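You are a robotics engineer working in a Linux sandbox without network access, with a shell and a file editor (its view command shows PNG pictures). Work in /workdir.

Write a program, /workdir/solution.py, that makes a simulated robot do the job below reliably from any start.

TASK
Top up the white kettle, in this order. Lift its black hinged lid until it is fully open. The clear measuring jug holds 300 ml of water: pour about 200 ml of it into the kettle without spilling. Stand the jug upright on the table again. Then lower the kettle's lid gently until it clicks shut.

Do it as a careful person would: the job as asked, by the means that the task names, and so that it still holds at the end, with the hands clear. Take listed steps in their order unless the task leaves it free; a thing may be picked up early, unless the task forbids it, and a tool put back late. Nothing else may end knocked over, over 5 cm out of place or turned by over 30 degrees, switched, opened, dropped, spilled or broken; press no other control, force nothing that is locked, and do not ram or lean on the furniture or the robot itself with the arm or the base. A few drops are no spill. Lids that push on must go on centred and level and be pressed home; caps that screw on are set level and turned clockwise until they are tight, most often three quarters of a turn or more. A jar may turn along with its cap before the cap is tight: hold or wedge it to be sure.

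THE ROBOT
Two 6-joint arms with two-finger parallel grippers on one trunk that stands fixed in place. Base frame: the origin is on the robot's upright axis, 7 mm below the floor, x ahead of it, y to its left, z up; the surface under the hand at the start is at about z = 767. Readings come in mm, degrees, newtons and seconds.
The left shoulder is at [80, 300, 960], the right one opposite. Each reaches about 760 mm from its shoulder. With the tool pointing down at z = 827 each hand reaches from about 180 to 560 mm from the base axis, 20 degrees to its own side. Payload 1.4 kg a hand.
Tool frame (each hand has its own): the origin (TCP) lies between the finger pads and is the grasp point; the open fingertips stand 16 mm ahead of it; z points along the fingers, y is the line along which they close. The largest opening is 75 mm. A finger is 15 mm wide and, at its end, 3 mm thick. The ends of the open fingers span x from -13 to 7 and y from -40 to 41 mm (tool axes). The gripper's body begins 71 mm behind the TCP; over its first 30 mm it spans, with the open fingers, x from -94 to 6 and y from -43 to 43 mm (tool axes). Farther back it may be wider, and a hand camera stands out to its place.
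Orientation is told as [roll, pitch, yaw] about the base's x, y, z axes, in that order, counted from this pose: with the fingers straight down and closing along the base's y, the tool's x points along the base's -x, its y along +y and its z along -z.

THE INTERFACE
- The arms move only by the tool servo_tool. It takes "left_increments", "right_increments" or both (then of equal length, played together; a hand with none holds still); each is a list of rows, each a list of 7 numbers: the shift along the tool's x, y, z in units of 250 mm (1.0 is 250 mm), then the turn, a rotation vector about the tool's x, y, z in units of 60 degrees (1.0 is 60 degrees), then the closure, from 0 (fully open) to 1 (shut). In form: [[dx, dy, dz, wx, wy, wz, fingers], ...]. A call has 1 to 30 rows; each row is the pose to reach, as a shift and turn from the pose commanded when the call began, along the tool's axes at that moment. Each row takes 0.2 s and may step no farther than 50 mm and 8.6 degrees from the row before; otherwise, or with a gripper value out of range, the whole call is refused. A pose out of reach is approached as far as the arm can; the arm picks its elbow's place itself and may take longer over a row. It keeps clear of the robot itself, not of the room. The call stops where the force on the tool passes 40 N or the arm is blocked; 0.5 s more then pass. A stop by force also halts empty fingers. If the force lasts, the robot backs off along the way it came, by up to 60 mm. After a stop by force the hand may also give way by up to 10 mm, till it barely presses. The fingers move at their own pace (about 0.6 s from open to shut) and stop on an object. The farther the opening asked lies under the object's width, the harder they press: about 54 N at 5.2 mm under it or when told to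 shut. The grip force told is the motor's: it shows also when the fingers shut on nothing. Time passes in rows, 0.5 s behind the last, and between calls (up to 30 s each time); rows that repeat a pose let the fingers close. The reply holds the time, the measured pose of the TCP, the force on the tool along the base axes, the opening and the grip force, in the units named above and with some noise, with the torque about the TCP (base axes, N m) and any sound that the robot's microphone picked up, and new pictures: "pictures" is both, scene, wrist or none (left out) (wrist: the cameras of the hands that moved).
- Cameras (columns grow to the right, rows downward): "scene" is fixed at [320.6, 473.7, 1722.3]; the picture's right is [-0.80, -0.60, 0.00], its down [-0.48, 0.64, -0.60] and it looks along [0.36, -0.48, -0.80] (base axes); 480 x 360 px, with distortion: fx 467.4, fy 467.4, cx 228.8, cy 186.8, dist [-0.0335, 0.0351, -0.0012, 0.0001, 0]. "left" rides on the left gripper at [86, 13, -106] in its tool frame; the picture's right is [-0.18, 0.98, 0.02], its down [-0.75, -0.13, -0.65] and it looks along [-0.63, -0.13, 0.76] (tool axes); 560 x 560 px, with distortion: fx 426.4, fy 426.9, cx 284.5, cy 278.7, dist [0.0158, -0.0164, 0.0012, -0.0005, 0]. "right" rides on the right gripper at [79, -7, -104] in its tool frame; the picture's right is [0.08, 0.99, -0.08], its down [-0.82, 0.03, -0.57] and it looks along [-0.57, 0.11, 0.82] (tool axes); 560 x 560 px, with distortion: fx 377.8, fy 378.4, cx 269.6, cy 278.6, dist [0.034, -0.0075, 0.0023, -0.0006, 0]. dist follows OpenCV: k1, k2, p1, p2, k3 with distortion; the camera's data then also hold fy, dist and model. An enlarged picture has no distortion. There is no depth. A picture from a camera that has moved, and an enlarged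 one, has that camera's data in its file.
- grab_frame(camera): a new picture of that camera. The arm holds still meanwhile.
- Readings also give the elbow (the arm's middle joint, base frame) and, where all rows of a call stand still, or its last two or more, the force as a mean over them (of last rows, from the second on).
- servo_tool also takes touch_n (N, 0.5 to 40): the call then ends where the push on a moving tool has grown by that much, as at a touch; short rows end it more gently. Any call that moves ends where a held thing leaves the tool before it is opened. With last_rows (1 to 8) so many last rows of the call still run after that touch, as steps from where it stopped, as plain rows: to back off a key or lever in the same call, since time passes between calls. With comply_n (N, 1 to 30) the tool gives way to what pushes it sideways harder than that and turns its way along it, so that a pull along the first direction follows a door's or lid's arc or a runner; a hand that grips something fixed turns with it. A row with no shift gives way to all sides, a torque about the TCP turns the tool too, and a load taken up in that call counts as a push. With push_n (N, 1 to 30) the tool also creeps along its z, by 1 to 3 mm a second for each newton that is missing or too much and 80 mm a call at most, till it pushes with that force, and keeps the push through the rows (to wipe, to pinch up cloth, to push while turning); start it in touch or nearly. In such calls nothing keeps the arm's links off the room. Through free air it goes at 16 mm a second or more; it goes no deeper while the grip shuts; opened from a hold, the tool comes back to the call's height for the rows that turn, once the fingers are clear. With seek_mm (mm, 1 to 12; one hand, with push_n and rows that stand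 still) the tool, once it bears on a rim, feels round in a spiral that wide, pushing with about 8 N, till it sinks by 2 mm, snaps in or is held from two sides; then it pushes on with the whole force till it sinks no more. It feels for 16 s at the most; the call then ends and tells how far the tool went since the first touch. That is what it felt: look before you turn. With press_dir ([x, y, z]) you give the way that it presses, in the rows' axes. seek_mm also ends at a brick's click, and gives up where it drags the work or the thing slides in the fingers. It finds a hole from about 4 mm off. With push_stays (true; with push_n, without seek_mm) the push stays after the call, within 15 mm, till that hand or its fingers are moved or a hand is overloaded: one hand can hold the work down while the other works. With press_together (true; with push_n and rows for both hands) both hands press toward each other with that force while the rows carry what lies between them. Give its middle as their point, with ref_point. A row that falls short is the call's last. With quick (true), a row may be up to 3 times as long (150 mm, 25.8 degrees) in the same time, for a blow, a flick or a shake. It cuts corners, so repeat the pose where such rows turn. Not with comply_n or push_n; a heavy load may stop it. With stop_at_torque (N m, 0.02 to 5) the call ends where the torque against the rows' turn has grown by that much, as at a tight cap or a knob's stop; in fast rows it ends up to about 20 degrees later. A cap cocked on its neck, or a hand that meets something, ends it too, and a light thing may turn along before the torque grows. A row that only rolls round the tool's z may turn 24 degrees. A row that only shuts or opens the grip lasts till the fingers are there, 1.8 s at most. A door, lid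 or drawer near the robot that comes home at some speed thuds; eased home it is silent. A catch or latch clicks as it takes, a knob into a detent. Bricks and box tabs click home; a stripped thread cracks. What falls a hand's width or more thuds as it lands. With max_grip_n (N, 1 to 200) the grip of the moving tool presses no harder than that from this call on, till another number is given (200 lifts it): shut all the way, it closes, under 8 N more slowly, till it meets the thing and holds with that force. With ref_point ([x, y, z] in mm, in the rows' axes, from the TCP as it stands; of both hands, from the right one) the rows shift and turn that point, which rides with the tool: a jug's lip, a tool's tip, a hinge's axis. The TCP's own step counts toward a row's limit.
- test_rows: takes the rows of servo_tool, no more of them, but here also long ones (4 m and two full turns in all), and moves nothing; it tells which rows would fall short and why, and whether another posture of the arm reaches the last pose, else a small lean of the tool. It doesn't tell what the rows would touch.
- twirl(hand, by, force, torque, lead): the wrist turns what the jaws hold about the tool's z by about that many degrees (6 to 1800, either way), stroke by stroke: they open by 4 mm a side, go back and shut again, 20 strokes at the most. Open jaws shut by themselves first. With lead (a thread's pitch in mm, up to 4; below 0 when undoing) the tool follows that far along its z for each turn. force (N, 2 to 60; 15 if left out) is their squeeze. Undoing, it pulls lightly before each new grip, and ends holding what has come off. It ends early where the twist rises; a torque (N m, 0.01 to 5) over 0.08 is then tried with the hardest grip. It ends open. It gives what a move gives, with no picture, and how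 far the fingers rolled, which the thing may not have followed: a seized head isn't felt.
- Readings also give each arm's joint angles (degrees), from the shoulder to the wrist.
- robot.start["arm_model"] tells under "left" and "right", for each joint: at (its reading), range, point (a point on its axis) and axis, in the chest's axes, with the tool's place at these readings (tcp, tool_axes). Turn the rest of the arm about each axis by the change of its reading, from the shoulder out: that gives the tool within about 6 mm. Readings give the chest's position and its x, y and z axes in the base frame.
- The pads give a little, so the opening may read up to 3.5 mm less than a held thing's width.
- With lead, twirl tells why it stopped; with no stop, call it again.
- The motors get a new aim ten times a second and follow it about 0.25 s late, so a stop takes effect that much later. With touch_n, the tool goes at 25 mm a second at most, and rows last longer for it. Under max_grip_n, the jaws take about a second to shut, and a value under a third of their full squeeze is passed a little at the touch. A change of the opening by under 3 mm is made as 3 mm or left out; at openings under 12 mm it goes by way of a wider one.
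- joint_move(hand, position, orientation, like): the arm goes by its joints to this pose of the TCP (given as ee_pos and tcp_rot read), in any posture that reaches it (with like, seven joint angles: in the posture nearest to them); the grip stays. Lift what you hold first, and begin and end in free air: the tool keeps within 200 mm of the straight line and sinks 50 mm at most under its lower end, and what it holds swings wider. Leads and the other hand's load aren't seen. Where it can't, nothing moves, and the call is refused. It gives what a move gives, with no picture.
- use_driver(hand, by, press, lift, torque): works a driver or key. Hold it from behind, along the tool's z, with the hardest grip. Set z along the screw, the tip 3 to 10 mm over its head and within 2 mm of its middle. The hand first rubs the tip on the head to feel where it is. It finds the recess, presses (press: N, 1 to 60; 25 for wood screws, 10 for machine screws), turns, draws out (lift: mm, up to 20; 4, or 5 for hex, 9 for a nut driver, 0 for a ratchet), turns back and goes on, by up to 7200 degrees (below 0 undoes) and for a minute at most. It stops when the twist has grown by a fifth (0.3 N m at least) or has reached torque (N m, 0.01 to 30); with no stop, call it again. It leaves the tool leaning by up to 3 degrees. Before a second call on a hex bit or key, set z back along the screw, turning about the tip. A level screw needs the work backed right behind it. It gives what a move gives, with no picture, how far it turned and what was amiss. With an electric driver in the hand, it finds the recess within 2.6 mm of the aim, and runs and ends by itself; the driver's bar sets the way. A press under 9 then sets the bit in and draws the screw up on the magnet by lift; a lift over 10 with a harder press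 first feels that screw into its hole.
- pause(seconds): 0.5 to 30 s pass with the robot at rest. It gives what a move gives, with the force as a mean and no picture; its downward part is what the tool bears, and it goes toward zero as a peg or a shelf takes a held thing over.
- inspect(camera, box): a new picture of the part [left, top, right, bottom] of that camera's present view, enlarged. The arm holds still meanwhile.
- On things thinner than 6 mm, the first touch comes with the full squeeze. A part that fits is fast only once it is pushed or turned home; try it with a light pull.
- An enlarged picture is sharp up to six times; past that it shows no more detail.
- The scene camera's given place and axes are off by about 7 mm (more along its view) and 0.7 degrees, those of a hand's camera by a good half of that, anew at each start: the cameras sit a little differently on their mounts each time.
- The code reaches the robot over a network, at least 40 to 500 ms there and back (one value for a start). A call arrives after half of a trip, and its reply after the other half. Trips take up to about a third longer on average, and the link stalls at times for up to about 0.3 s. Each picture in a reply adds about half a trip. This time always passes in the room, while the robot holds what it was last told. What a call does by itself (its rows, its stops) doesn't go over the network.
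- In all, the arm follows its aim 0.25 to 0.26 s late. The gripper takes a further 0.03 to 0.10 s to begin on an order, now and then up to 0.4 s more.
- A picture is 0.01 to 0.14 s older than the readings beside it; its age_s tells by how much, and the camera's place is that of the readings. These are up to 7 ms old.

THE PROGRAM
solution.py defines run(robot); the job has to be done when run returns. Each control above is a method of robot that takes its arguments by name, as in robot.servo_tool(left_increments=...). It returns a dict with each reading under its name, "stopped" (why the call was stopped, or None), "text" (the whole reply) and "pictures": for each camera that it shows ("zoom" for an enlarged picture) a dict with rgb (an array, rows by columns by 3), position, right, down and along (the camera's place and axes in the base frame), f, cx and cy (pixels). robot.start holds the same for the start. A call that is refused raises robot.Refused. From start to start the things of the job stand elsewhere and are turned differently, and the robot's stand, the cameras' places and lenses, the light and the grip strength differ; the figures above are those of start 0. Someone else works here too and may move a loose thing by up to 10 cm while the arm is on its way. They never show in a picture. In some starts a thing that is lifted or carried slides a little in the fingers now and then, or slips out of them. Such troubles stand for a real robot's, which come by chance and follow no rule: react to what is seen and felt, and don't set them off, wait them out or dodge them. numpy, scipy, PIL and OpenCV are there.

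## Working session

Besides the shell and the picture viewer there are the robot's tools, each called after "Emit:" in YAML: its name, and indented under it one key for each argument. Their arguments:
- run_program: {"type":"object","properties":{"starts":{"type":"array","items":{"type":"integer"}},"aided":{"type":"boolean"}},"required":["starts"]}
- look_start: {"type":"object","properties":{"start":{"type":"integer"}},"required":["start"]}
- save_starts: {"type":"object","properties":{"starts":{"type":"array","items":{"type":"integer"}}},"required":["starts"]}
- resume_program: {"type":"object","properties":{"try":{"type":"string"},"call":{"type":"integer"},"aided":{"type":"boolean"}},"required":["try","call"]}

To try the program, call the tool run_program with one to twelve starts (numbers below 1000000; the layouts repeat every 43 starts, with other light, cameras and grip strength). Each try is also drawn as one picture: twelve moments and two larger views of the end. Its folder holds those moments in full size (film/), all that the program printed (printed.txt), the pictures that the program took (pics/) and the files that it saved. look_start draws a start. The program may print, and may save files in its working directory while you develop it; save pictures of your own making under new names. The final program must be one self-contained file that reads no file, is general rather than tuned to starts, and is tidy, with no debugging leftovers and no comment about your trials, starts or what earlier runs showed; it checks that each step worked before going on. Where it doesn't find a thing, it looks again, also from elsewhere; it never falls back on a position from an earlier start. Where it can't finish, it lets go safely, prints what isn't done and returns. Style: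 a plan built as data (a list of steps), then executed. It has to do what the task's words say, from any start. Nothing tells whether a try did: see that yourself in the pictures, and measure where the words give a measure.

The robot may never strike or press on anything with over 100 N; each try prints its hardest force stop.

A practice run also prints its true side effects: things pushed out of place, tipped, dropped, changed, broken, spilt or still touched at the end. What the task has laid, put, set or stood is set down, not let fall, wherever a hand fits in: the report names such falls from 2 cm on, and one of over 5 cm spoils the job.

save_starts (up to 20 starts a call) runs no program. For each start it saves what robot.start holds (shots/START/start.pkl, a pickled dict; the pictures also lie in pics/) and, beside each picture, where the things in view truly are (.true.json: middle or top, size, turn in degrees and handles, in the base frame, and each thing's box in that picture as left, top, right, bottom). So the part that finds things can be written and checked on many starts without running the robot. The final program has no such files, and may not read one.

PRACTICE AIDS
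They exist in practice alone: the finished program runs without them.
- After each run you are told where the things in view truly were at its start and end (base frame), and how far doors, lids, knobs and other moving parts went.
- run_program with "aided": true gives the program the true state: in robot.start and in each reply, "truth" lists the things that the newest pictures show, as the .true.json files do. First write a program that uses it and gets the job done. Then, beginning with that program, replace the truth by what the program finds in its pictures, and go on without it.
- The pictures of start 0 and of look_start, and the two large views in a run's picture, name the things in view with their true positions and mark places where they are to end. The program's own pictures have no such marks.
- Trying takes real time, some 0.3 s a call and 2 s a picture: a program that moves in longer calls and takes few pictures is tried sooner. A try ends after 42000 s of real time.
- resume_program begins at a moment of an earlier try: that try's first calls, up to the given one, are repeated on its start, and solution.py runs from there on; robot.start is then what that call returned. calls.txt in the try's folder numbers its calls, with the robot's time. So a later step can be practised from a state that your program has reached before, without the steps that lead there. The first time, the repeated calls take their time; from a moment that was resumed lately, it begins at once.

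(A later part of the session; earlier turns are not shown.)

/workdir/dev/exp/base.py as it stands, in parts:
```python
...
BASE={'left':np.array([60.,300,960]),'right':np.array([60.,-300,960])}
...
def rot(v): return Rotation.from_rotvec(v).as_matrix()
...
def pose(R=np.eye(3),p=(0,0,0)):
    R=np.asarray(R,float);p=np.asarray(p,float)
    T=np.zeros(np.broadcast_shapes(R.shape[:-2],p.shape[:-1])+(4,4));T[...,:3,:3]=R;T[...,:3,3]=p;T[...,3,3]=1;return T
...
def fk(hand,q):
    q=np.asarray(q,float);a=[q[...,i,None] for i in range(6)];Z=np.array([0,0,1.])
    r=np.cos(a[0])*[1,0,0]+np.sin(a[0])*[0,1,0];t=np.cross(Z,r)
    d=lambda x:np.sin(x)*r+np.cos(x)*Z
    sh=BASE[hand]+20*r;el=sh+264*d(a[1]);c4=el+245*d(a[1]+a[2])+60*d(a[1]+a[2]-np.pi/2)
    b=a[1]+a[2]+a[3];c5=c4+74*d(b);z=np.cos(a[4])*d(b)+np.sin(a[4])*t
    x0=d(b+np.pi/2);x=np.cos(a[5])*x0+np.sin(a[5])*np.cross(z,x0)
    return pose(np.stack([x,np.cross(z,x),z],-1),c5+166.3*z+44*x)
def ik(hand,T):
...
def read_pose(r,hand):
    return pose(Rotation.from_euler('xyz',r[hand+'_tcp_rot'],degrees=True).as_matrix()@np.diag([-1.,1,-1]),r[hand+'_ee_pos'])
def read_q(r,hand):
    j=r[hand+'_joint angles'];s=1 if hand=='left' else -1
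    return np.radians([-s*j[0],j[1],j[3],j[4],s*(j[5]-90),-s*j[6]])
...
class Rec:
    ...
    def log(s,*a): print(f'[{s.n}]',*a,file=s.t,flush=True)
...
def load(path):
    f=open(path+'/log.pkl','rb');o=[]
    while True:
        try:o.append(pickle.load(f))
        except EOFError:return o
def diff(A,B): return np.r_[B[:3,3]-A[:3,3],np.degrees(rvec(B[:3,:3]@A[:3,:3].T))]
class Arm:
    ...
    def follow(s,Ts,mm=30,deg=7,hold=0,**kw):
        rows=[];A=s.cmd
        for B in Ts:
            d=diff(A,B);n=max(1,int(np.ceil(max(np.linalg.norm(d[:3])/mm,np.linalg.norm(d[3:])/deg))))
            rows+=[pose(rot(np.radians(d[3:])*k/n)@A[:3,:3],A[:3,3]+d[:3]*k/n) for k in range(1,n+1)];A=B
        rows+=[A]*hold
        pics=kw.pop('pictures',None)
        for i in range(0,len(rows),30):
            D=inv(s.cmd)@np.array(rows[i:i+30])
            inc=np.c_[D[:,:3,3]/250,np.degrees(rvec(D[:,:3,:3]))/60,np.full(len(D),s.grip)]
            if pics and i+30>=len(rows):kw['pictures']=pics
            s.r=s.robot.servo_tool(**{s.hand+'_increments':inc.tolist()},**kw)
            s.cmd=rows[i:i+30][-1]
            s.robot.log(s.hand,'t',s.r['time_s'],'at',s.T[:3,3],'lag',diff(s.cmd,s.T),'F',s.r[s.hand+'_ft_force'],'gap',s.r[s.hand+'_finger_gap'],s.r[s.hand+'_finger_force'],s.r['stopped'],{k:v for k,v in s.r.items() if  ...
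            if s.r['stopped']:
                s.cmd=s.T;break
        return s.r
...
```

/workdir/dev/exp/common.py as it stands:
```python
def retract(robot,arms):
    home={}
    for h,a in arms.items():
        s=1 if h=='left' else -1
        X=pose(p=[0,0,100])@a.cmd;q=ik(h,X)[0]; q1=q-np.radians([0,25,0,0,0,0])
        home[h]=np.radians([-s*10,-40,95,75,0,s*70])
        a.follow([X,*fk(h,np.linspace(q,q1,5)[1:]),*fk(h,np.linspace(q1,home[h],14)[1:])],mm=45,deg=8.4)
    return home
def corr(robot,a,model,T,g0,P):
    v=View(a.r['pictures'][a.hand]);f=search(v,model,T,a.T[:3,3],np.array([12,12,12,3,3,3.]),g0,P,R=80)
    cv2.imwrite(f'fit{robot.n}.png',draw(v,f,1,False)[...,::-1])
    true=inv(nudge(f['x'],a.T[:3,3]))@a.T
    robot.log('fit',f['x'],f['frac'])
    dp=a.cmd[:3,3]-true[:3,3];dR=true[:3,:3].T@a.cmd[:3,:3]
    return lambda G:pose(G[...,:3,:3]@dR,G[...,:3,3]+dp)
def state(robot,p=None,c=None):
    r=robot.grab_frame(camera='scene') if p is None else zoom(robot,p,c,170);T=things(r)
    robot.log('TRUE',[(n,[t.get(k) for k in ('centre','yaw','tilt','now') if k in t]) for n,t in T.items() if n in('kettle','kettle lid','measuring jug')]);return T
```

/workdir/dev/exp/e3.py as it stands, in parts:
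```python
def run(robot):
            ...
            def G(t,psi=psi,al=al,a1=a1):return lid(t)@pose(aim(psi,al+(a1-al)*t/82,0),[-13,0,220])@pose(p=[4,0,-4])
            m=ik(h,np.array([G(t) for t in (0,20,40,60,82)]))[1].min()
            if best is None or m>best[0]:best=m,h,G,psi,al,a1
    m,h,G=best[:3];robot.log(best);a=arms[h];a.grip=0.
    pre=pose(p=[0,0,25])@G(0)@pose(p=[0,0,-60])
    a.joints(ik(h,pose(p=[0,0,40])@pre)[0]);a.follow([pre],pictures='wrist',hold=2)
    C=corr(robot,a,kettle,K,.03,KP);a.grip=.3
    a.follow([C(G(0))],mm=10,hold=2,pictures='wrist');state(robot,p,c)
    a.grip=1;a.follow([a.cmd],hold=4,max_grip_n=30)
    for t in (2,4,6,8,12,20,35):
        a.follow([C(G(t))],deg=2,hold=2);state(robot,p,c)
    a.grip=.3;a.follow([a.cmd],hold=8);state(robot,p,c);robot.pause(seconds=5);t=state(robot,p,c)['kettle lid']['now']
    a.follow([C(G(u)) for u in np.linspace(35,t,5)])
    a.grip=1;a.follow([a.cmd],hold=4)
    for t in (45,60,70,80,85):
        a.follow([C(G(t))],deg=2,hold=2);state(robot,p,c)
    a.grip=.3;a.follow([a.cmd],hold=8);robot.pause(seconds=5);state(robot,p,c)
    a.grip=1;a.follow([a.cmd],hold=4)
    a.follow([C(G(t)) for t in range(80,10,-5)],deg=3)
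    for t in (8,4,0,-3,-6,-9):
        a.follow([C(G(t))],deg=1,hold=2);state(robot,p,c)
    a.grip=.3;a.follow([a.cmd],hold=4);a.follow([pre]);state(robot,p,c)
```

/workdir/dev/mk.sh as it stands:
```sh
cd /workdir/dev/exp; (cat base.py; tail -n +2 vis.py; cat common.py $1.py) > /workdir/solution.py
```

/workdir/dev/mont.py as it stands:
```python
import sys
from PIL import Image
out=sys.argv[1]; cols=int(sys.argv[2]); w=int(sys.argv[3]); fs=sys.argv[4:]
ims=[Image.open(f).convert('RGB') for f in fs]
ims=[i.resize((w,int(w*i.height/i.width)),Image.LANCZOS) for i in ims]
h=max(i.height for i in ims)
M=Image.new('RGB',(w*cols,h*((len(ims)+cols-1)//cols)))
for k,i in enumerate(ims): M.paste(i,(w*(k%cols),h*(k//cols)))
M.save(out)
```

```bash
cd /workdir; for s in 24 20; do tail -n +3 runs/008_start$s/log.txt | sed "s/('measuring jug[^)]*)//; s/\.0\b//g; s/  */ /g" | cut -c1-200; done
```

```text
[2] (np.float64(31.861301951335502), 'left', <function run.<locals>.G at 0x7fa493227100>, 180, 30, 90)
[3] left t 13.3 at [ 575.7 103.3 1068.2] lag [-4.2 4.9 -0.3 0.6 0.5 0.1] F [-5.1, 1.3, -1.7] gap 75 0.1 None {}
[4] left t 14.9 at [ 579.6 101. 1035. ] lag [-0.3 2.6 6.5 0.1 -0.4 0. ] F [0.8, -0.4, 1.6] gap 75 0 None {}
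[4] fit [-5.8 -2.7 5.4 1.4 -3.4 -1.6] 0.5601197926266527
[5] left t 18.1 at [622.4 77.5 979.8] lag [-1.2 2.1 6.9 -0.8 -0.2 0.3] F [-5, 2.2, 0.5] gap 53 0 None {}
[6] TRUE [('kettle lid', [[618, 83, 953], -0]), , ('kettle', [[592, 94, 852], 160, 0])]
[7] left t 21.7 at [624. 77.7 981. ] lag [ 0.4 2.3 8.1 -0.3 -0.8 0.4] F [-4.7, 1.3, 0.4] gap 23.1 26 None {}
[8] left t 23.1 at [624.2 78. 981.2] lag [ 1.4 2.3 5.8 -0.2 -0.4 0.3] F [-1, 0.4, 1.3] gap 23.1 25.5 None {}
[9] TRUE [('kettle lid', [[618, 83, 953], -0]), , ('kettle', [[592, 93, 852], 160, 0])]
[10] left t 24.9 at [624.1 77.7 981.4] lag [ 2.1 1.7 3.5 -0.1 -0.2 0.4] F [1.9, -0.6, 2.1] gap 23.1 25.1 None {}
[11] TRUE [('kettle lid', [[618, 83, 953], -0]), , ('kettle', [[592, 93, 852], 160, 0])]
[12] left t 26.7 at [624.2 77.8 981.5] lag [ 3.1 1.5 1.2 -0. -0. 0.4] F [4.4, -1.5, 1.5] gap 23.1 25.6 None {}
[13] TRUE [('kettle lid', [[618, 83, 953], -0]), , ('kettle', [[592, 93, 852], 160, 0])]
[14] left t 28.6 at [624.1 77.8 981.6] lag [ 4. 1.1 -1.1 -0.1 -0.1 0.4] F [5.2, -3, 0.4] gap 23.1 25.7 None {}
[15] TRUE [('kettle lid', [[618, 83, 953], -0]), , ('kettle', [[592, 93, 852], 160, 0])]
[16] left t 30.4 at [623.3 77.9 981.9] lag [ 5.5 0.4 -5.6 -0.2 -0.3 0.3] F [8.6, -3.4, -0.1] gap 23.1 25.2 None {}
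[17] TRUE [('kettle lid', [[618, 83, 953], 0]), , ('kettle', [[592, 93, 852], 160, 0])]
[18] left t 32.4 at [615.1 81.2 982. ] lag [ 2.7 1.8 -14.3 0.5 1.6 0.3] F [7.2, -2.5, -1.3] gap 23.1 26.1 None {}
[19] TRUE [('kettle lid', [[609, 86, 953], 0]), , ('kettle', [[583, 97, 852], 160, 0])]
[20] left t 34.6 at [597.8 87.8 982.2] lag [ -1.6 3.6 -28.3 1.4 3.9 0.2] F [6.7, -3, -2.4] gap 23.1 25.6 None {}
[21] TRUE [('kettle lid', [[592, 93, 953], 0]), , ('kettle', [[566, 103, 852], 159, 0])]
[22] left t 37.9 at [599. 87.5 995.4] lag [ -0.4 3.3 -15.1 0.6 2. 0.2] F [3.5, -1.1, -0.9] gap 52.1 0.1 None {}
[23] TRUE [('kettle lid', [[592, 93, 953], -0]), , ('kettle', [[566, 103, 852], 159, 0])]
[25] TRUE [('kettle lid', [[592, 93, 953], -0]), , ('kettle', [[566, 103, 852], 159, 0])]
[26] left t 46.4 at [622.1 77.6 978.5] lag [-1.5 2.2 5.6 -0.3 -0.8 0.1] F [-10.3, 4.3, -2.3] gap 52.1 0.1 None {}
[27] left t 49.4 at [622.8 78.3 977.5] lag [-0.8 2.9 4.6 0.1 -0.4 0.3] F [-4.5, 2.2, -0.2] gap 20.9 28.8 None {}
[28] left t 52 at [587.2 91.1 991.1] lag [ -1.8 3.1 -26.5 1.5 3.6 0.3] F [5.3, -1.7, -2.6] gap 20.9 28.4 None {}
[29] TRUE [('kettle lid', [[559, 105, 961], 0]), , ('kettle', [[545, 110, 857], 159, 8])]
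[30] left t 54.2 at [569.5 97.4 995.7] lag [ -2. 3. -28.8 1.6 4.1 0.2] F [6.3, -2.4, -3.2] gap 20.9 28.3 None {}
[31] TRUE [('kettle lid', [[542, 110, 963], 0]), , ('kettle', [[535, 114, 859], 159, 11])]
[32] left t 56.2 at [557.3 101.6 998. ] lag [ -1.8 2.7 -28.2 1.8 4.4 0.1] F [6.2, -1.2, -3.8] gap 20.9 28.5 None {}
[33] TRUE [('kettle lid', [[531, 114, 965], 0]), , ('kettle', [[529, 116, 860], 159, 14])]
[34] left t 58.3 at [ 544.9 106.3 1000. ] lag [ -1.7 2.9 -25.7 1.6 4. 0.2] F [6.3, -2.5, -2.6] gap 20.9 28.6 None {}
[35] TRUE [('kettle lid', [[520, 118, 965], 0]), , ('kettle', [[524, 118, 861], 159, 17])]
[36] left t 60.1 at [ 539.2 107.7 1000.9] lag [ -1.2 2. -23.6 1.6 3.8 0.2] F [6, -2.2, -2.7] gap 20.9 29 None {}
[37] TRUE [('kettle lid', [[516, 119, 965], 0]), , ('kettle', [[521, 119, 861], 159, 19])]
[38] left t 63.3 at [ 540.4 106.6 1009.9] lag [ -0. 0.9 -14.6 1. 2.1 0.3] F [4.5, -0.9, -2.3] gap 52.8 0 None {}
[40] TRUE [('kettle lid', [[571, 99, 953], -0]), , ('kettle', [[548, 114, 852], 148, 0])]
[41] left t 73.3 at [ 541.5 106.3 1020.1] lag [ 1.1 0.6 -4.4 0.2 0.4 0.3] F [2.1, -0.3, -1.2] gap 0 0 None {}
[42] left t 76.9 at [614. 77.1 995. ] lag [-1.9 -1.1 4.1 -0.3 -0.5 -0.3] F [-0.1, -0.5, 0.8] gap 0 0.1 None {}
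[43] left t 78.5 at [617.7 75.7 986.9] lag [-2.4 -1. 4.2 -0.3 -0.4 -0.1] F [-6.3, 2.1, -1] gap 0 0.1 None {}
[44] TRUE [('kettle lid', [[571, 99, 953], -0]), , ('kettle', [[548, 114, 852], 148, 0])]
[45] left t 80.5 at [620.6 75.2 982.3] lag [-1.4 -0.8 4.4 -0.3 -0.7 -0.2] F [-3.8, 1.7, 0] gap 0 0.1 None {}
[46] TRUE [('kettle lid', [[571, 99, 953], -0]), , ('kettle', [[548, 114, 852], 148, 0])]
[47] left t 82.5 at [622.4 75.1 979.4] lag [-1.2 -0.3 6.5 -0.2 -0.7 -0. ] F [-1.2, -0.2, -0.2] gap 0 0 None {}
[48] TRUE [('kettle lid', [[571, 99, 953], -0]), , ('kettle', [[548, 114, 852], 148, 0])]
[49] left t 84.4 at [623.5 74.3 978.1] lag [-1. -0.8 9.1 -0.4 -1. -0.1] F [-5.2, 2, -0.2] gap 0 0.1 None {}
[50] TRUE [('kettle lid', [[571, 99, 953], -0]), , ('kettle', [[548, 114, 852], 148, 0])]
[51] left t 86.2 at [624.1 73.6 977.2] lag [-1.2 -1.2 12. -0.5 -1.3 -0.2] F [-2.5, 1, 2.2] gap 0 0 None {}
[52] TRUE [('kettle lid', [[571, 99, 953], -0]), , ('kettle', [[548, 114, 852], 148, 0])]
[53] left t 88 at [625.5 73.1 975.8] lag [-0.4 -1.5 14.6 -0.6 -1.8 -0.2] F [-5.6, 1.3, 1.4] gap 0 0 None {}
[54] TRUE [('kettle lid', [[571, 99, 953], -0]), , ('kettle', [[548, 114, 852], 148, 0])]
[55] left t 91.9 at [625.2 71.9 976.8] lag [-0.7 -2.7 15.6 -0.6 -1.9 -0.3] F [0, -0.4, 1] gap 52.6 0 None {}
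[56] left t 93.3 at [ 583.4 95.5 1027.8] lag [ 3.5 -2.9 -0.7 0.2 -0.3 -0.2] F [6, -3.6, 0.5] gap 52.6 0.1 None {}
[57] TRUE [('kettle lid', [[571, 99, 953], -0]), , ('kettle', [[548, 114, 852], 148, 0])]
[2] (np.float64(37.90916112478118), 'left', <function run.<locals>.G at 0x7f981adbad40>, 285, 30, 50)
[3] left t 14.3 at [ 426. 102.4 1066.8] lag [-1. 0.2 1.3 -0.1 0.1 -0.2] F [0.9, 0, 1.6] gap 75 0.1 None {}
[4] left t 15.8 at [ 427. 101.5 1028.3] lag [-0. -0.7 2.8 -0.3 -0.1 -0.1] F [1.2, -1.8, 1.7] gap 75 0.2 None {}
[4] fit [-1.5 -7.9 9.3 -2.6 -4. 3.9] 0.5501515248687021
[5] left t 18.6 at [473. 111.6 983.7] lag [-1.2 -1.6 6.9 -0.7 -0.6 0. ] F [-0.5, -0.7, 1.4] gap 53.1 0 None {}
[6] TRUE [('kettle lid', [[479, 139, 951], -0]), , ('kettle', [[476, 167, 850], 96, 0])]
[7] left t 21.8 at [473. 115.1 982.8] lag [-1.2 1.9 6. 0.2 -0.4 0.4] F [-0.2, -1, 2.5] gap 22.8 30.5 None {}
[8] left t 23.2 at [473.3 115.5 983. ] lag [-0.8 1.5 3.5 2.1 -0.6 0.5] F [0, -2.6, 0.9] gap 22.8 30.8 None {}
[9] TRUE [('kettle lid', [[480, 138, 951], 0]), , ('kettle', [[477, 166, 850], 97, 0])]
[10] left t 24.9 at [473.5 115.7 983.1] lag [-0.5 0.9 1. 2.8 -0.3 -0.1] F [-0.1, -2.4, 0.8] gap 22.8 30.2 None {}
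[11] TRUE [('kettle lid', [[480, 138, 951], 0]), , ('kettle', [[477, 166, 850], 97, 0])]
[12] left t 26.6 at [473.7 116. 983.5] lag [-0.1 0.3 -1.2 2.5 0.2 -0.3] F [2, -0.9, 0.4] gap 22.8 30.9 None {}
[13] TRUE [('kettle lid', [[480, 138, 951], 0]), , ('kettle', [[477, 166, 850], 97, 0])]
[14] left t 28.4 at [474. 116.4 983.9] lag [ 0.3 -0.4 -3.4 2.5 0.4 -0.5] F [1.6, -3, -0.1] gap 22.8 30.1 None {}
[15] TRUE [('kettle lid', [[480, 138, 951], 0]), , ('kettle', [[477, 166, 850], 97, 0])]
[16] left t 30.2 at [473.1 116.8 984.7] lag [-0.4 -2.3 -7.6 1.7 1. -1. ] F [5.5, -4.6, 0.3] gap 22.5 29.4 None {}
[17] TRUE [('kettle lid', [[479, 138, 951], 0.1]), , ('kettle', [[476, 166, 850], 96, 0])]
[18] left t 32.5 at [469.7 122. 987.8] lag [ -3.1 -2.8 -14. 1.8 2. -1.6] F [4.4, -4.2, -2.4] gap 22.2 26.2 None {}
[19] TRUE [('kettle lid', [[475, 141, 952], 0.1]), , ('kettle', [[474, 167, 851], 95, 1])]
[20] left t 35.6 at [460.4 138.7 990.4] lag [-10.9 -0.2 -26.6 2.7 4.8 -1.4] F [4.2, -2.9, -5.2] gap 21.3 27.5 None {}
[21] TRUE [('kettle lid', [[463, 155, 951], 0]), , ('kettle', [[461, 183, 850], 95, 0])]
[22] left t 38.5 at [ 466.3 136.2 1001.2] lag [ -5. -2.7 -15.8 1.2 2.7 -1. ] F [2.3, -1.9, -1.3] gap 52.2 0.1 None {}
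[23] TRUE [('kettle lid', [[463, 155, 951], -0]), , ('kettle', [[461, 183, 850], 95, 0])]
[25] TRUE [('kettle lid', [[463, 155, 951], -0]), , ('kettle', [[461, 183, 850], 95, 0])]
[26] left t 47 at [473.1 122.4 983.4] lag [-1.1 9.2 6.6 1.1 -0.4 1.4] F [-3, 4.6, 1.2] gap 52.2 0.8 None {}
[27] left t 49.9 at [471.6 128. 982.3] lag [-2.6 14.8 5.5 3. 0. 1.9] F [-2.6, 2.9, 0.6] gap 22.8 29.6 None {}
[28] left t 54.8 at [ 469.1 146. 1012.8] lag [ -1. -4.3 -12.1 6.9 0.3 0.5] F [-1.9, 0, -1.8] gap 0 1.9 stopped in row 23 (left hand): the held thing left the tool; the commanded pose is now the measur
[29] TRUE [('kettle lid', [[453, 150, 951], -0]), , ('kettle', [[453, 178, 850], 92, 0])]
[30] left t 58.5 at [ 468.4 168.8 1030. ] lag [ 0.4 -0.8 -2.6 0.7 0.7 -0. ] F [2.2, -0.6, 0.2] gap 0 1.6 None {}
[31] TRUE [('kettle lid', [[453, 150, 951], -0]), , ('kettle', [[453, 178, 850], 92, 0])]
[32] left t 61 at [ 466.1 183.5 1038.8] lag [-0.5 0.2 4. 0.4 -0.6 0. ] F [0.4, -0.6, 2.9] gap 0 1.6 None {}
[33] TRUE [('kettle lid', [[453, 150, 951], -0]), , ('kettle', [[453, 178, 850], 92, 0])]
[34] left t 63.5 at [ 465.9 196.9 1038.2] lag [ 0.7 -0.2 3.7 0.4 -0.5 0.3] F [-0.3, 0.1, 1.8] gap 0 1.4 None {}
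[35] TRUE [('kettle lid', [[453, 150, 951], -0]), , ('kettle', [[453, 178, 850], 92, 0])]
[36] left t 65.4 at [ 465.4 203.8 1037.4] lag [ 1. -0.2 4. 0.6 -0.4 0.3] F [-0.2, -0.8, 1.8] gap 0 1.8 None {}
[37] TRUE [('kettle lid', [[453, 150, 951], -0]), , ('kettle', [[453, 178, 850], 92, 0])]
[38] left t 68.5 at [ 465.1 203.8 1036.9] lag [ 0.7 -0.2 3.5 0.4 -0.5 0.2] F [-1.3, 0, 1.4] gap 52.8 0.1 None {}
[40] TRUE [('kettle lid', [[453, 150, 951], -0]), , ('kettle', [[453, 178, 850], 92, 0])]
[41] left t 78 at [ 464.5 203.6 1035.6] lag [ 0.1 -0.4 2.2 -0.1 -0.2 0.1] F [-1.6, -0.6, 0.3] gap 0 0.1 None {}
[42] left t 84.3 at [471.5 121.8 996. ] lag [-1.7 0.7 0. -0.5 0.3 -0.2] F [-1.4, 1.9, -0.1] gap 0 0 None {}
[43] left t 87 at [471.6 117.9 987.6] lag [-2.1 1.1 0.3 -0.7 0.2 -0.2] F [-2.4, 2.2, -0.6] gap 0 0.1 None {}
[44] TRUE [('kettle lid', [[453, 150, 951], -0]), , ('kettle', [[453, 178, 850], 92, 0])]
[45] left t 89.2 at [471.6 116.7 981.2] lag [-2.4 1.9 -0.9 -0.4 0.6 -0. ] F [-2.8, 2.9, -0.7] gap 0 0.1 None {}
[46] TRUE [('kettle lid', [[453, 150, 951], -0]), , ('kettle', [[453, 178, 850], 92, 0])]
[47] left t 91.5 at [473.5 113.7 980.6] lag [-0.7 0.5 3.8 -0.8 -0.3 -0.2] F [-0.5, 1.8, 0.6] gap 0 0.1 None {}
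[48] TRUE [('kettle lid', [[453, 150, 951], -0]), , ('kettle', [[453, 178, 850], 92, 0])]
[49] left t 93.6 at [472.2 113.5 974.4] lag [-2.1 1.3 1.6 -0.5 0. 0.2] F [-2.4, 3.8, -0.7] gap 0 0 None {}
[50] TRUE [('kettle lid', [[453, 150, 951], -0]), , ('kettle', [[453, 178, 850], 92, 0])]
[51] left t 95.7 at [474.7 112.2 973.3] lag [ 0.3 0.7 4.6 -0.9 -0.5 0.2] F [-1.1, 1.4, 1.1] gap 0 0.1 None {}
[52] TRUE [('kettle lid', [[453, 150, 951], -0]), , ('kettle', [[453, 178, 850], 92, 0])]
[53] left t 97.8 at [475.9 111.8 972.5] lag [ 1.5 0.8 8. -0.7 -0.9 0.5] F [-0.5, 0.9, 2.2] gap 0 0.1 None {}
[54] TRUE [('kettle lid', [[453, 150, 951], -0]), , ('kettle', [[453, 178, 850], 92, 0])]
[55] left t 100 at [477.1 101.8 973.6] lag [ 2.7 -9.2 9.1 -2.4 -1.7 -0.8] F [-0.1, -0.7, 1.2] gap 52.8 0 None {}
[56] left t 101.3 at [ 427. 103.2 1020.2] lag [-0. 1. -5.3 0.6 0.4 0.1] F [3.3, -2, -0.4] gap 52.8 0 None {}
[57] TRUE [('kettle lid', [[443, 159, 951], -0]), , ('kettle', [[445, 187, 850], 86, 0])]
```

```bash
cd /workdir; python3 - <<'E'
s=open('dev/exp/e3.py').read()
i=s.index("    for t in (2,4,6,8")
j=s.index("    a.grip=.3;a.follow([a.cmd],hold=8);state")
s=s[:i]+'''    X=a.T;a.follow([X]);ok=False
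    for dz in range(15,100,5):
        a.follow([pose(p=[0,0,dz])@X],mm=3,hold=2)
        if a.T[2,3]-X[2,3]>5:
            T=state(robot,p,c)
            if T['kettle lid']['now']>3: ok=True;break
            if T['kettle']['tilt']>3:break
    if not ok:
        a.follow([X],mm=5);a.grip=.3;a.follow([a.cmd],hold=4);a.follow([pre]);return
    a.follow([C(G(35))],deg=3,mm=5,hold=2);state(robot,p,c)
'''+s[j:]
s=s.replace('max_grip_n=30','max_grip_n=200').replace('(8,4,0,-3,-6,-9)','(8,4,0)').replace("    a.grip=.3;a.follow([a.cmd],hold=4);a.follow([pre]);state","""    X=a.cmd
    for dz in range(5,45,5): a.follow([pose(p=[0,0,-dz])@X],mm=3,hold=2)
    a.follow([X],mm=10)
    a.grip=.3;a.follow([a.cmd],hold=4);a.follow([pre]);state""")
open('dev/exp/e3.py','w').write(s)
E
sh dev/mk.sh e3
cat > dev/lg.sh <<'E'
tail -n +${2:-3} /workdir/runs/$1/log.txt | sed -E "s/\.0\b//g; s/  */ /g; s/None \{\}//; s/ t [0-9.]+ at//; s/\[ /[/g; s/kettle lid/L/; s/kettle/K/; s/measuring jug/J/; s/[',()]//g; s/left|right//; s/([0-9]{2,})\.[0-9]?/\1/g" | cut -c1-200
E
```

```text
(no output)
```

Emit:
run_program:
  starts: [24,20]
  aided: true

```text
start 24: the program ran to its end; ended at 62 s after 36 calls; force stops 0; side effects: none; picture: runs/009_start24/film.png
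truly, at the start (base frame, mm): kettle lid middle [618.0, 84.0, 953.0], turned to -0.0 degrees (shut 0.0, open 82.0); measuring jug middle [607.0, -145.0, 827.0], turned 124.0 degrees; kettle middle [592.0, 94.0, 852.0], turned 160.0 degrees; kettle switch middle [603.0, 193.0, 777.0], turned to -0.0 degrees (shut 0.0, open 14.0); microfibre cloth middle [644.0, -506.0, 757.0], its own corners [[479.0, -336.0, 758.0], [476.0, -659.0, 760.0], [799.0, -669.0, 758.0], [802.0, -345.0, 758.0]], 100% lying open
truly, at the end (base frame, mm): kettle lid middle [620.0, 82.0, 953.0], turned to -0.0 degrees (shut 0.0, open 82.0); measuring jug middle [607.0, -145.0, 827.0], turned 124.0 degrees; kettle middle [594.0, 93.0, 852.0], turned 159.0 degrees; kettle switch middle [606.0, 192.0, 777.0], turned to 0.0 degrees (shut 0.0, open 14.0); spray bottle trigger middle [977.0, -41.0, 968.0], turned to -0.0 degrees (shut 0.0, open 20.0); kettle base middle [891.0, 263.0, 766.0], turned -90.0 degrees
truly, parts that move: kettle lid turns from 0 (shut) to 82 (open) degrees: -0 at the start, -0 to 0.1 on the way, -0 at the end; kettle switch turns from 0 (shut) to 14 (open) degrees: -0 at the start, -0 to -0 on the way, 0 at the end; spray bottle trigger turns from 0 (shut) to 20 (open) degrees: -0 at the start, -0 to -0 on the way, -0 at the end

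start 20: the program ran to its end; ended at 48 s after 27 calls; force stops 0; side effects: none; picture: runs/009_start20/film.png
truly, at the start (base frame, mm): kettle lid middle [479.0, 139.0, 951.0], turned to -0.0 degrees (shut 0.0, open 82.0); measuring jug middle [557.0, -86.0, 824.0], turned 95.0 degrees; kettle middle [476.0, 167.0, 850.0], turned 96.0 degrees; tea table top top [738.0, -535.0, 752.0], turned -2.0 degrees; kettle switch middle [570.0, 201.0, 774.0], turned to -0.0 degrees (shut 0.0, open 14.0); microfibre cloth middle [640.0, -493.0, 755.0], its own corners [[479.0, -320.0, 756.0], [468.0, -643.0, 757.0], [791.0, -660.0, 755.0], [802.0, -337.0, 755.0]], 100% lying open; kettle base middle [693.0, 260.0, 763.0], turned -100.0 degrees; spray bottle middle [768.0, -89.0, 881.0], turned -82.0 degrees
truly, at the end (base frame, mm): kettle lid middle [478.0, 134.0, 951.0], turned to -0.0 degrees (shut 0.0, open 82.0); measuring jug middle [557.0, -86.0, 824.0], turned 95.0 degrees; kettle middle [476.0, 162.0, 850.0], turned 96.0 degrees; tea table top top [738.0, -535.0, 752.0], turned -2.0 degrees; kettle switch middle [570.0, 195.0, 774.0], turned to 0.0 degrees (shut 0.0, open 14.0); spray bottle trigger middle [763.0, -54.0, 968.0], turned to -0.0 degrees (shut 0.0, open 20.0); kettle base middle [693.0, 260.0, 763.0], turned -100.0 degrees; spray bottle middle [768.0, -89.0, 881.0], turned -82.0 degrees
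truly, parts that move: kettle lid turns from 0 (shut) to 82 (open) degrees: -0 at the start, -0 to 0.1 on the way, -0 at the end; kettle switch turns from 0 (shut) to 14 (open) degrees: -0 at the start, -0 to -0 on the way, 0 at the end; spray bottle trigger turns from 0 (shut) to 20 (open) degrees: -0 at the start, -0 to -0 on the way, -0 at the end
```

```bash
cd /workdir; for s in 24 20; do sh dev/lg.sh 009_start$s 8 | sed 's/J \[\[[^]]*\][^]]*\]//'; done
```

```text
[6] TRUE [L [[618 84 953] -0]  K [[592 94 852] 160 0]]
[7]  [623 78 980] lag [-0.2 2.3 7.9 -0.3 -0.7 0.5] F [-4.3 1.7 0.4] gap 22 58 
[8]  [623 78 981] lag [-0.1 0.5 0.9 -0. -0.1 0.1] F [-0.4 0.4 0.7] gap 22 59 
[9]  [621 80 982] lag [-2.7 1.8 -13 0.6 1.3 0.1] F [-2 1.7 -3.8] gap 22 58 
[10]  [619 80 982] lag [-4.1 2.3 -18 0.8 2. 0. ] F [-2.6 0.6 -4.1] gap 22 58 
[11]  [617 81 982] lag [-6. 2.7 -22 1.2 2.8 0. ] F [-4.2 0.9 -4.9] gap 22 58 
[12]  [615 82 983] lag [-8. 3.8 -27 1.6 3.8 0. ] F [-4.4 1.8 -5.3] gap 22 58 
[13]  [613 83 983] lag [-10 4.7 -32 2. 4.6 0. ] F [-5 2.1 -5.8] gap 22 59 
[14]  [612 84 983] lag [-11 5.6 -36 2.3 5.3 -0. ] F [-6.3 2.8 -7.1] gap 22 59 
[15]  [610 84 984] lag [-13 6.4 -41 2.7 6.2 0.1] F [-5.1 3 -7] gap 22 59 
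[16]  [609 85 985 ] lag [-14 7. -45 3. 7.1 -0. ] F [-4.5 2.2 -6.2] gap 22 58 
[17]  [608 85 985] lag [-15 7.2 -50 3.3 7.6 0.1] F [-4.2 2 -8.5] gap 22 59 
[18]  [607 86 986] lag [-16 7.8 -54 3.6 8.4 -0. ] F [-6.3 2.2 -8] gap 22 58 
[19] TRUE [L [[601 90 954] 0.1]  K [[576 100 853] 159 1]]
[20]  [606 86 987] lag [-17 8.3 -58 3.8 8.9 0.1] F [-5.5 1.7 -9] gap 22 58 
[21] TRUE [L [[600 91 955] 0.1]  K [[576 100 853] 159 1]]
[22]  [603 87 988] lag [-20 9.1 -62 4.2 9.9 0. ] F [-6.7 2.1 -10] gap 22 59 
[23] TRUE [L [[597 92 956] 0.1]  K [[574 101 854] 159 2]]
[24]  [602 88 989] lag [-21 9.9 -66 4.4 10 -0.1] F [-6.7 2.9 -10] gap 22 58 
[25] TRUE [L [[596 92 956] 0.1]  K [[574 101 854] 159 2]]
[26]  [601 88 990] lag [-22 10 -70 4.9 11 0. ] F [-7.7 2.4 -10] gap 22 59 
[27] TRUE [L [[595 93 956] 0.1]  K [[573 101 854] 159 3]]
[28]  [599 89 990] lag [-23 10 -74 5.1 12 -0.1] F [-7.1 3.6 -12] gap 22 58 
[29] TRUE [L [[594 93 957] 0.1]  K [[573 102 855] 159 3]]
[30]  [598 89 991] lag [-25 11 -79 5.4 12 0. ] F [-6.6 2.9 -11] gap 22 58 
[31] TRUE [L [[592 94 957] 0.1]  K [[572 102 855] 159 3]]
[32]  [597 90 992] lag [-26 11 -83 5.7 13 -0. ] F [-8.2 5.2 -12] gap 22 58 
[33] TRUE [L [[591 94 958] 0.1]  K [[571 102 855] 159 4]]
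[34]  [625 78 981] lag [1.5 -0.4 1. 0.2 -0.1 0. ] F [5.3 -1.5 3.9] gap 22 58 
[35]  [625 78 981] lag [1.7 0.1 1.2 0.3 -0.1 0.1] F [-0.1 0 -0.2] gap 52 0.1 
[36]  [582 97 1027] lag [2.7 -1.3 -1. 0.2 -0.3 -0.1] F [8 -4.2 0.6] gap 52 0 
[6] TRUE [L [[479 139 951] -0]  K [[476 167 850] 96 0]]
[7]  [474 114 981] lag [-1. 1.9 5.7 0.2 -0.4 0.3] F [-2.1 1.8 1.3] gap 22 51 
[8]  [474 114 981] lag [0. 0.1 0.5 0. 0. 0.1] F [-1.2 0.7 -0.4] gap 22 51 
[9]  [472 114 982] lag [-1.7 -0.5 -13 -0.3 1.1 -0.2] F [-0.7 2.9 -5.1] gap 22 51 
[10]  [470 114 982] lag [-3.5 -0.8 -18 -0.5 2. -0.3] F [-1.8 2.9 -6.7] gap 22 52 
[11]  [469 113 983 ] lag [-4.8 -1.5 -23 -0.6 2.7 -0.4] F [-1.6 2.5 -7.7] gap 22 52 
[12]  [467 113 983] lag [-6.6 -1.3 -28 -0.7 3.4 -0.5] F [-2.4 3.3 -7.8] gap 22 52 
[13]  [466 113 983] lag [-8.2 -1.4 -32 -0.7 4.4 -0.7] F [-1.8 4.3 -9.2] gap 22 51 
[14]  [464 112 983] lag [-10 -2.1 -37 -0.8 5.4 -1. ] F [-2.1 4 -10] gap 22 51 
[15]  [461 112 984] lag [-12 -2.1 -41 -0.5 6.5 -1.2] F [-2.7 3.9 -11] gap 22 51 
[16]  [460 112 985] lag [-13 -2.3 -46 -0.3 7.4 -1.5] F [-4.1 4.2 -12] gap 22 51 
[17]  [458 112 986] lag [-16 -2.3 -49 -0. 8.4 -2. ] F [-3.4 4.9 -12] gap 22 51 
[18] TRUE [L [[463 136 953] 0.1]  K [[458 165 852] 95 2]]
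[19]  [456 112 987] lag [-17 -2.1 -53 0.2 9.3 -2.1] F [-4.6 4.3 -13] gap 22 52 
[20] TRUE [L [[461 136 954] 0.1]  K [[455 165 853] 95 2]]
[21]  [454 112 988] lag [-19 -2. -57 0.7 10 -2.3] F [-4.9 5 -14] gap 22 52 
[22] TRUE [L [[459 137 955] 0.1]  K [[451 167 855] 95 3]]
[23]  [454 111 989] lag [-19 -3. -61 0.5 10 -2.7] F [-5.1 3.1 -15] gap 22 52 
[24] TRUE [L [[458 135 955] 0.1]  K [[450 165 855] 94 4]]
[25]  [472 112 981] lag [-2. -2.5 0.4 1.9 1.2 -1. ] F [1.3 -6.4 3.5] gap 22 52 
[26]  [473 114 979] lag [-0.7 0. -1.5 1.1 0.9 -0.3] F [2.2 -2.7 0.9] gap 52 0.1 
[27]  [428 105 1020] lag [1. 3.5 -5.4 0.8 0.4 0.3] F [-1.5 3.5 -3.8] gap 52 0.1 
```

```bash
cd /workdir/dev/exp; cat >> base.py <<'E'
def jac(h,q):
    T=fk(h,q);return np.stack([diff(T,fk(h,q+e))*np.r_[[1e-3]*3,[np.pi/180]*3]/1e-4 for e in np.eye(6)*1e-4],1)
def replay(L):
    cmd={h:read_pose(L[0][2],h) for h in BASE}
    for n,(k,a,r) in enumerate(L):
        if k!='servo_tool':continue
        for h in BASE:
            if h+'_increments' in a:
                x=np.array(a[h+'_increments'][-1]);cmd[h]=read_pose(r,h) if r['stopped'] else cmd[h]@pose(rot(np.radians(x[3:6]*60)),x[:3]*250)
                yield n,h,cmd[h],r
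E
cat > stiff.py <<'E'
from base import *
np.set_printoptions(precision=2)
for run in ['009_start24','009_start20','008_start20','006_start8']:
    L=load('/workdir/runs/'+run);D=[];Tq=[]
    for n,h,c,r in replay(L):
        if h!='left':continue
        q=read_q(r,h);dq=ik(h,c)[0]-q;w=np.r_[r.get(h+'_mean force',r[h+'_ft_force']),r[h+'_torque']];t=-jac(h,q).T@w;D.append(dq);Tq.append(t)
        if run[:3]=='009' and n in(8,12,16,20,23,32):print(n,np.degrees(dq),t,w)
    D=np.array(D);Tq=np.array(Tq);P=np.array([np.polyfit(D[:,i],Tq[:,i],1) for i in range(6)]);print(run,'K',P[:,0],'off',np.degrees(P[:,1]/P[:,0]),'res',(Tq-D*P[:,0]-P[:,1]).std(0),'max',np.abs(Tq).max(0))
print(L[10][2]['text'])
print(load('/workdir/runs/008_start20')[28][2]['stopped'])
E
python3 stiff.py; cd /workdir; python3 dev/mont.py dev/a.png 4 480 runs/009_start24/fit4.png $(ls runs/009_start24/pics/*left.png | tail -1) $(ls runs/009_start24/pics/*zoom.png | sed -n '1p;$p') runs/009_start20/fit4.png $(ls runs/009_start20/pics/*left.png | tail -1) $(ls runs/009_start20/pics/*zoom.png | sed -n '1p;$p')
```

```text
8 [-0.03  0.09  0.    0.01 -0.15  0.05] [-0.17  0.4   0.18  0.03 -0.08 -0.03] [-0.4   0.4   0.7   0.04  0.01  0.03]
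12 [-0.03 -0.88 -1.7  -1.41 -0.05 -0.05] [-0.37 -3.04 -3.11 -1.57 -0.14 -0.02] [-3.5   1.97 -5.59  0.   -0.1   0.04]
16 [-0.03 -1.67 -2.3  -3.82 -0.05 -0.15] [-0.3  -4.37 -4.55 -2.41 -0.07 -0.07] [-5.47  2.78 -7.98  0.03 -0.04 -0.05]
20 [-0.03 -2.14 -2.96 -4.49 -0.05 -0.15] [-0.11 -5.36 -5.16 -2.63  0.01 -0.04] [-5.18  2.32 -9.74  0.02 -0.01 -0.05]
32 [-0.03 -3.28 -3.56 -7.95 -0.05 -0.15] [-0.11 -7.38 -7.76 -4.37  0.01  0.02] [-11.09   4.57 -14.01  -0.02  -0.03  -0.01]
009_start24 K [ 62.   119.27 117.19  29.98   2.98   5.43] off [-0.07 -0.34  0.04 -0.78 -0.68 -0.24] res [0.2  1.09 0.56 0.84 0.1  0.03] max [0.53 7.38 7.76 4.37 0.36 0.09]
8 [ 0.04 -0.02  0.02 -0.15 -0.04  0.05] [ 0.04 -0.16 -0.49 -0.3   0.08 -0.09] [-1.2   0.7  -0.4  -0.04  0.06 -0.11]
12 [-0.16 -1.38 -2.17 -0.31  2.46  2.15] [-1.13 -3.25 -3.82 -1.31  0.37  0.29] [-2.81  3.7  -9.2  -0.45 -0.24  0.15]
16 [-0.26 -2.17 -3.04 -2.24  4.86  2.55] [-1.21 -4.66 -5.43 -1.87  0.61  0.28] [ -4.34   4.79 -13.24  -0.48  -0.41   0.1 ]
23 [-0.26 -2.92 -3.9  -3.73  6.76  2.25] [-1.03 -5.71 -6.09 -1.99  1.04  0.3 ] [ -3.87   4.22 -15.72  -0.53  -0.23   0.09]
009_start20 K [240.57 109.74  92.96  17.61   7.62   6.19] off [-0.06 -0.18 -0.15 -2.11  0.35 -0.06] res [0.52 0.76 0.47 0.83 0.19 0.12] max [2.31 5.71 6.15 2.13 1.04 0.4 ]
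008_start20 K [101.54  42.11  58.95   1.64   1.26   0.12] off [ -0.06   0.07   0.07   1.2   -0.66 -12.76] res [0.34 0.33 0.6  0.49 0.29 0.13] max [1.41 1.43 1.4  1.17 0.77 0.32]
006_start8 K [ 46.39 -66.98  89.18 -56.81 -27.72   1.33] off [-0.21  0.07  0.2   0.03  0.07 -3.03] res [0.22 0.42 0.59 0.52 0.11 0.08] max [0.67 0.95 1.98 1.65 0.47 0.24]
time_s: 21.8
left_ee_pos: [308.4, 210.3, 1141.7]
left_tcp_rot: [-46.9, 11.7, 67.5]
left_ft_force: [0.1, -0.6, 1.3]
left_mean force: [-0.52, -1.01, 1.78]
left_torque: [0.05, 0.04, 0.02]
left_finger_gap: 75.0
left_finger_force: 0.0
left_joint angles: [-6.3, -29.9, 0.0, 107.4, 62.0, 61.8, 76.8]
left_elbow: [-51.0, 288.0, 1188.9]
right_ee_pos: [255.1, -307.4, 1184.5]
right_tcp_rot: [-47.8, -15.3, 86.4]
right_ft_force: [-0.3, -1.5, -0.3]
right_mean force: [0.41, -1.15, 0.92]
right_torque: [0.03, 0.05, 0.01]
right_finger_gap: 75.0
right_finger_force: 0.1
right_joint angles: [10.2, -39.8, 0.0, 95.0, 75.2, 90.3, -69.5]
right_elbow: [-87.0, -325.9, 1163.0]
left joints allow a turn about the tool's z of: [210.0, -40.0]
chest position: [-0.1, 0.2, 960.0]
chest axes: [[1.0, 0.0, 0.0], [0.0, 1.0, 0.0], [0.0, 0.0, 1.0]]
stopped in row 23 (left hand): the held thing left the tool; the commanded pose is now the measured one
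```

View /workdir/dev/a.png

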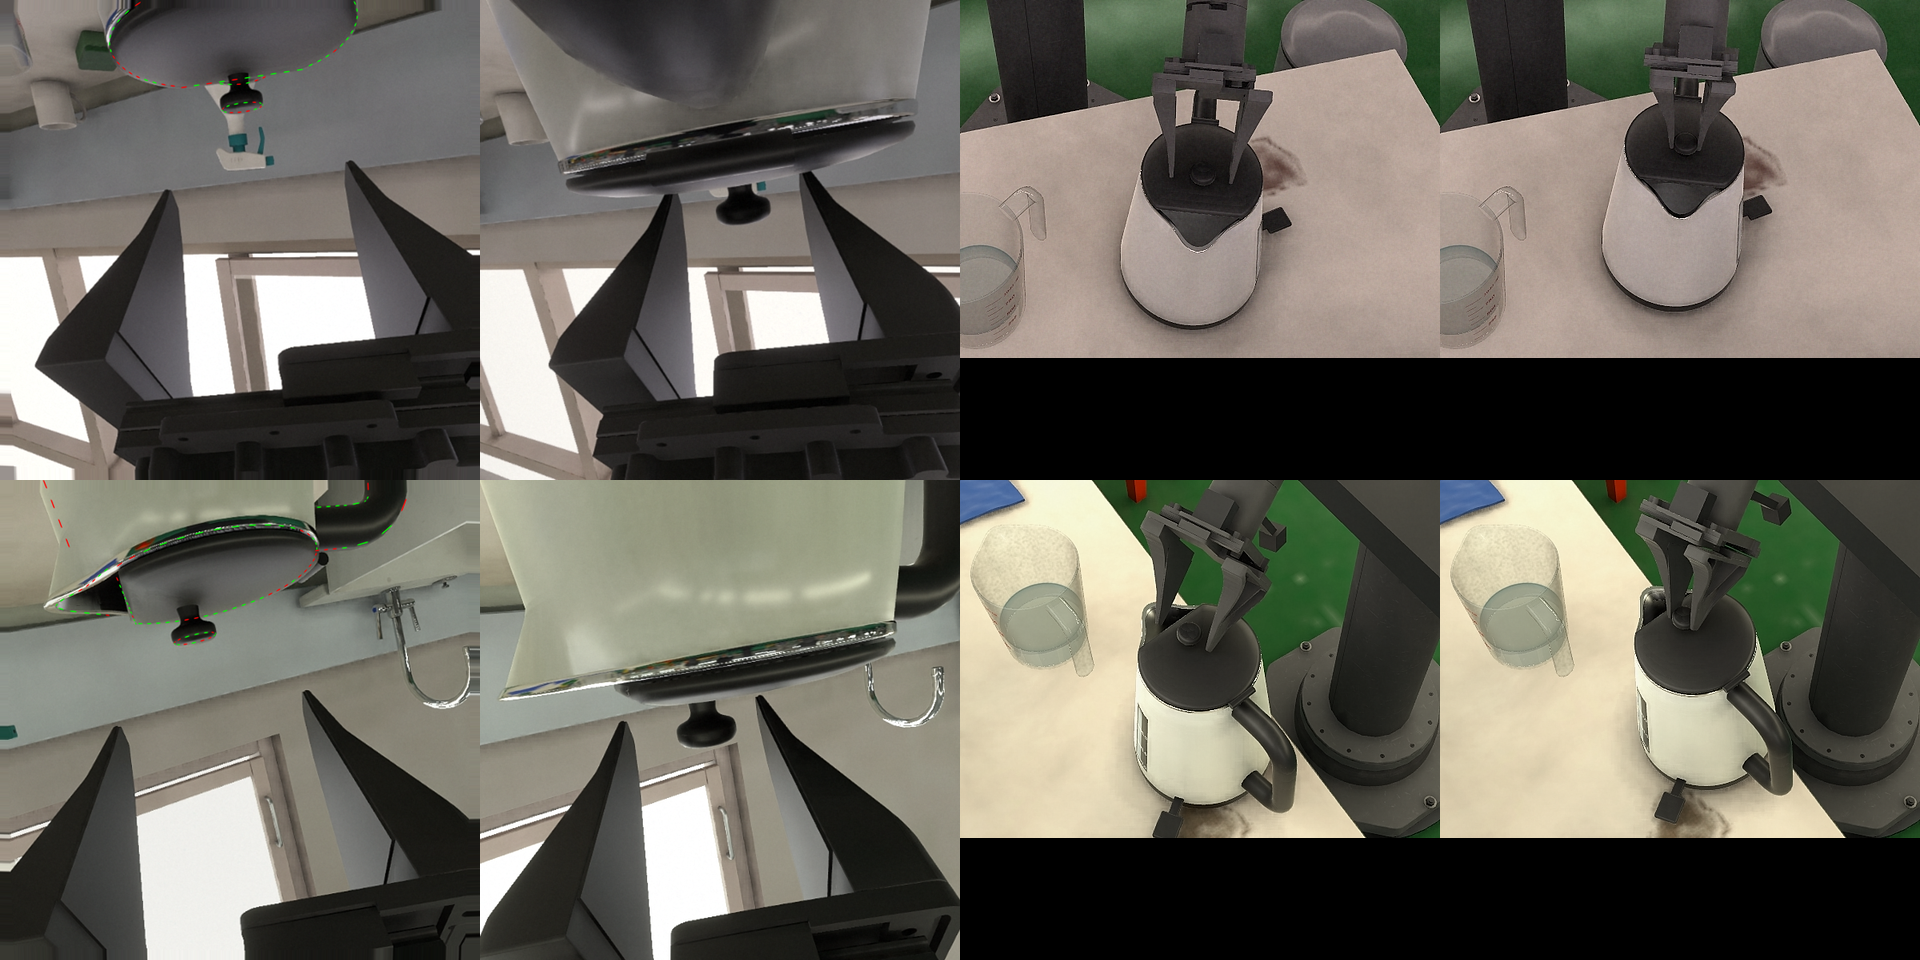

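```bash
cd /workdir; cat > dev/exp/e4.py <<'E'
def run(robot):
    robot=Rec(robot);p=robot.grab_frame(camera='scene')['pictures']['scene']
    h='left';a=Arm(robot,h);a.grip=1;X=a.T;q=ik(h,X)[0];KS=np.array([100,100,100,22,10,10]);J=jac(h,q);c=X[:3,3]
    for F in range(6,34,2):
        a.follow([fk(h,q+J.T@[0,0,F,0,0,0]/KS)],mm=4,hold=2);robot.log(F,np.degrees(ik(h,a.cmd)[0]-read_q(a.r,h)),-J.T@np.r_[a.r[h+'_mean force'],a.r[h+'_torque']])
        if a.T[2,3]-X[2,3]>5:
            T=state(robot,p,c)
            if T['kettle lid']['now']>3 or a.T[2,3]-X[2,3]>25: break
E
sh dev/mk.sh e4
```

```text
(no output)
```

Emit:
resume_program:
  try: "runs/009_start24"
  call: 8
  aided: true

```text
start 24: the program ran to its end; ended at 51 s after 20 calls; force stops 0; side effects: kettle was pushed out of place; kettle lid is still touched; picture: runs/010_start24/film.png
truly, at the start (base frame, mm): kettle lid middle [618.0, 84.0, 953.0], turned to -0.0 degrees (shut 0.0, open 82.0); measuring jug middle [607.0, -145.0, 827.0], turned 124.0 degrees; kettle middle [592.0, 94.0, 852.0], turned 160.0 degrees; kettle switch middle [603.0, 193.0, 777.0], turned to -0.0 degrees (shut 0.0, open 14.0); microfibre cloth middle [644.0, -506.0, 757.0], its own corners [[479.0, -336.0, 758.0], [476.0, -659.0, 760.0], [799.0, -669.0, 758.0], [802.0, -345.0, 758.0]], 100% lying open
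truly, at the end (base frame, mm): kettle lid middle [620.0, 82.0, 971.0], turned to 0.2 degrees (shut 0.0, open 82.0); measuring jug middle [607.0, -145.0, 827.0], turned 124.0 degrees; kettle middle [611.0, 85.0, 867.0], turned 159.0 degrees; kettle switch middle [635.0, 178.0, 787.0], turned to -0.0 degrees (shut 0.0, open 14.0); spray bottle trigger middle [977.0, -41.0, 968.0], turned to -0.0 degrees (shut 0.0, open 20.0); kettle base middle [891.0, 263.0, 766.0], turned -90.0 degrees; spray bottle middle [965.0, -73.0, 883.0], turned -111.0 degrees
truly, parts that move: kettle lid turns from 0 (shut) to 82 (open) degrees: -0 at the start, -0 to 0.2 on the way, 0.2 at the end; kettle switch turns from 0 (shut) to 14 (open) degrees: -0 at the start, -0 to -0 on the way, -0 at the end; spray bottle trigger turns from 0 (shut) to 20 (open) degrees: -0 at the start, -0 to -0 on the way, -0 at the end
```

Emit:
resume_program:
  try: "runs/009_start20"
  call: 8
  aided: true

```text
start 20: the program ran to its end; ended at 44 s after 17 calls; force stops 0; side effects: kettle lid is still touched; picture: runs/011_start20/film.png
truly, at the start (base frame, mm): kettle lid middle [479.0, 139.0, 951.0], turned to -0.0 degrees (shut 0.0, open 82.0); measuring jug middle [557.0, -86.0, 824.0], turned 95.0 degrees; kettle middle [476.0, 167.0, 850.0], turned 96.0 degrees; tea table top top [738.0, -535.0, 752.0], turned -2.0 degrees; kettle switch middle [570.0, 201.0, 774.0], turned to -0.0 degrees (shut 0.0, open 14.0); microfibre cloth middle [640.0, -493.0, 755.0], its own corners [[479.0, -320.0, 756.0], [468.0, -643.0, 757.0], [791.0, -660.0, 755.0], [802.0, -337.0, 755.0]], 100% lying open; kettle base middle [693.0, 260.0, 763.0], turned -100.0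 degrees; spray bottle middle [768.0, -89.0, 881.0], turned -82.0 degrees
truly, at the end (base frame, mm): kettle lid middle [486.0, 141.0, 972.0], turned to 0.1 degrees (shut 0.0, open 82.0); measuring jug middle [557.0, -86.0, 824.0], turned 95.0 degrees; kettle middle [486.0, 165.0, 870.0], turned 100.0 degrees; tea table top top [738.0, -535.0, 752.0], turned -2.0 degrees; kettle switch middle [581.0, 202.0, 797.0], turned to 0.0 degrees (shut 0.0, open 14.0); spray bottle trigger middle [763.0, -54.0, 968.0], turned to -0.0 degrees (shut 0.0, open 20.0); kettle base middle [693.0, 260.0, 763.0], turned -100.0 degrees; spray bottle middle [768.0, -89.0, 881.0], turned -82.0 degrees
truly, parts that move: kettle lid turns from 0 (shut) to 82 (open) degrees: -0 at the start, -0 to 0.1 on the way, 0.1 at the end; kettle switch turns from 0 (shut) to 14 (open) degrees: -0 at the start, -0 to -0 on the way, 0 at the end; spray bottle trigger turns from 0 (shut) to 20 (open) degrees: -0 at the start, -0 to -0 on the way, -0 at the end
```

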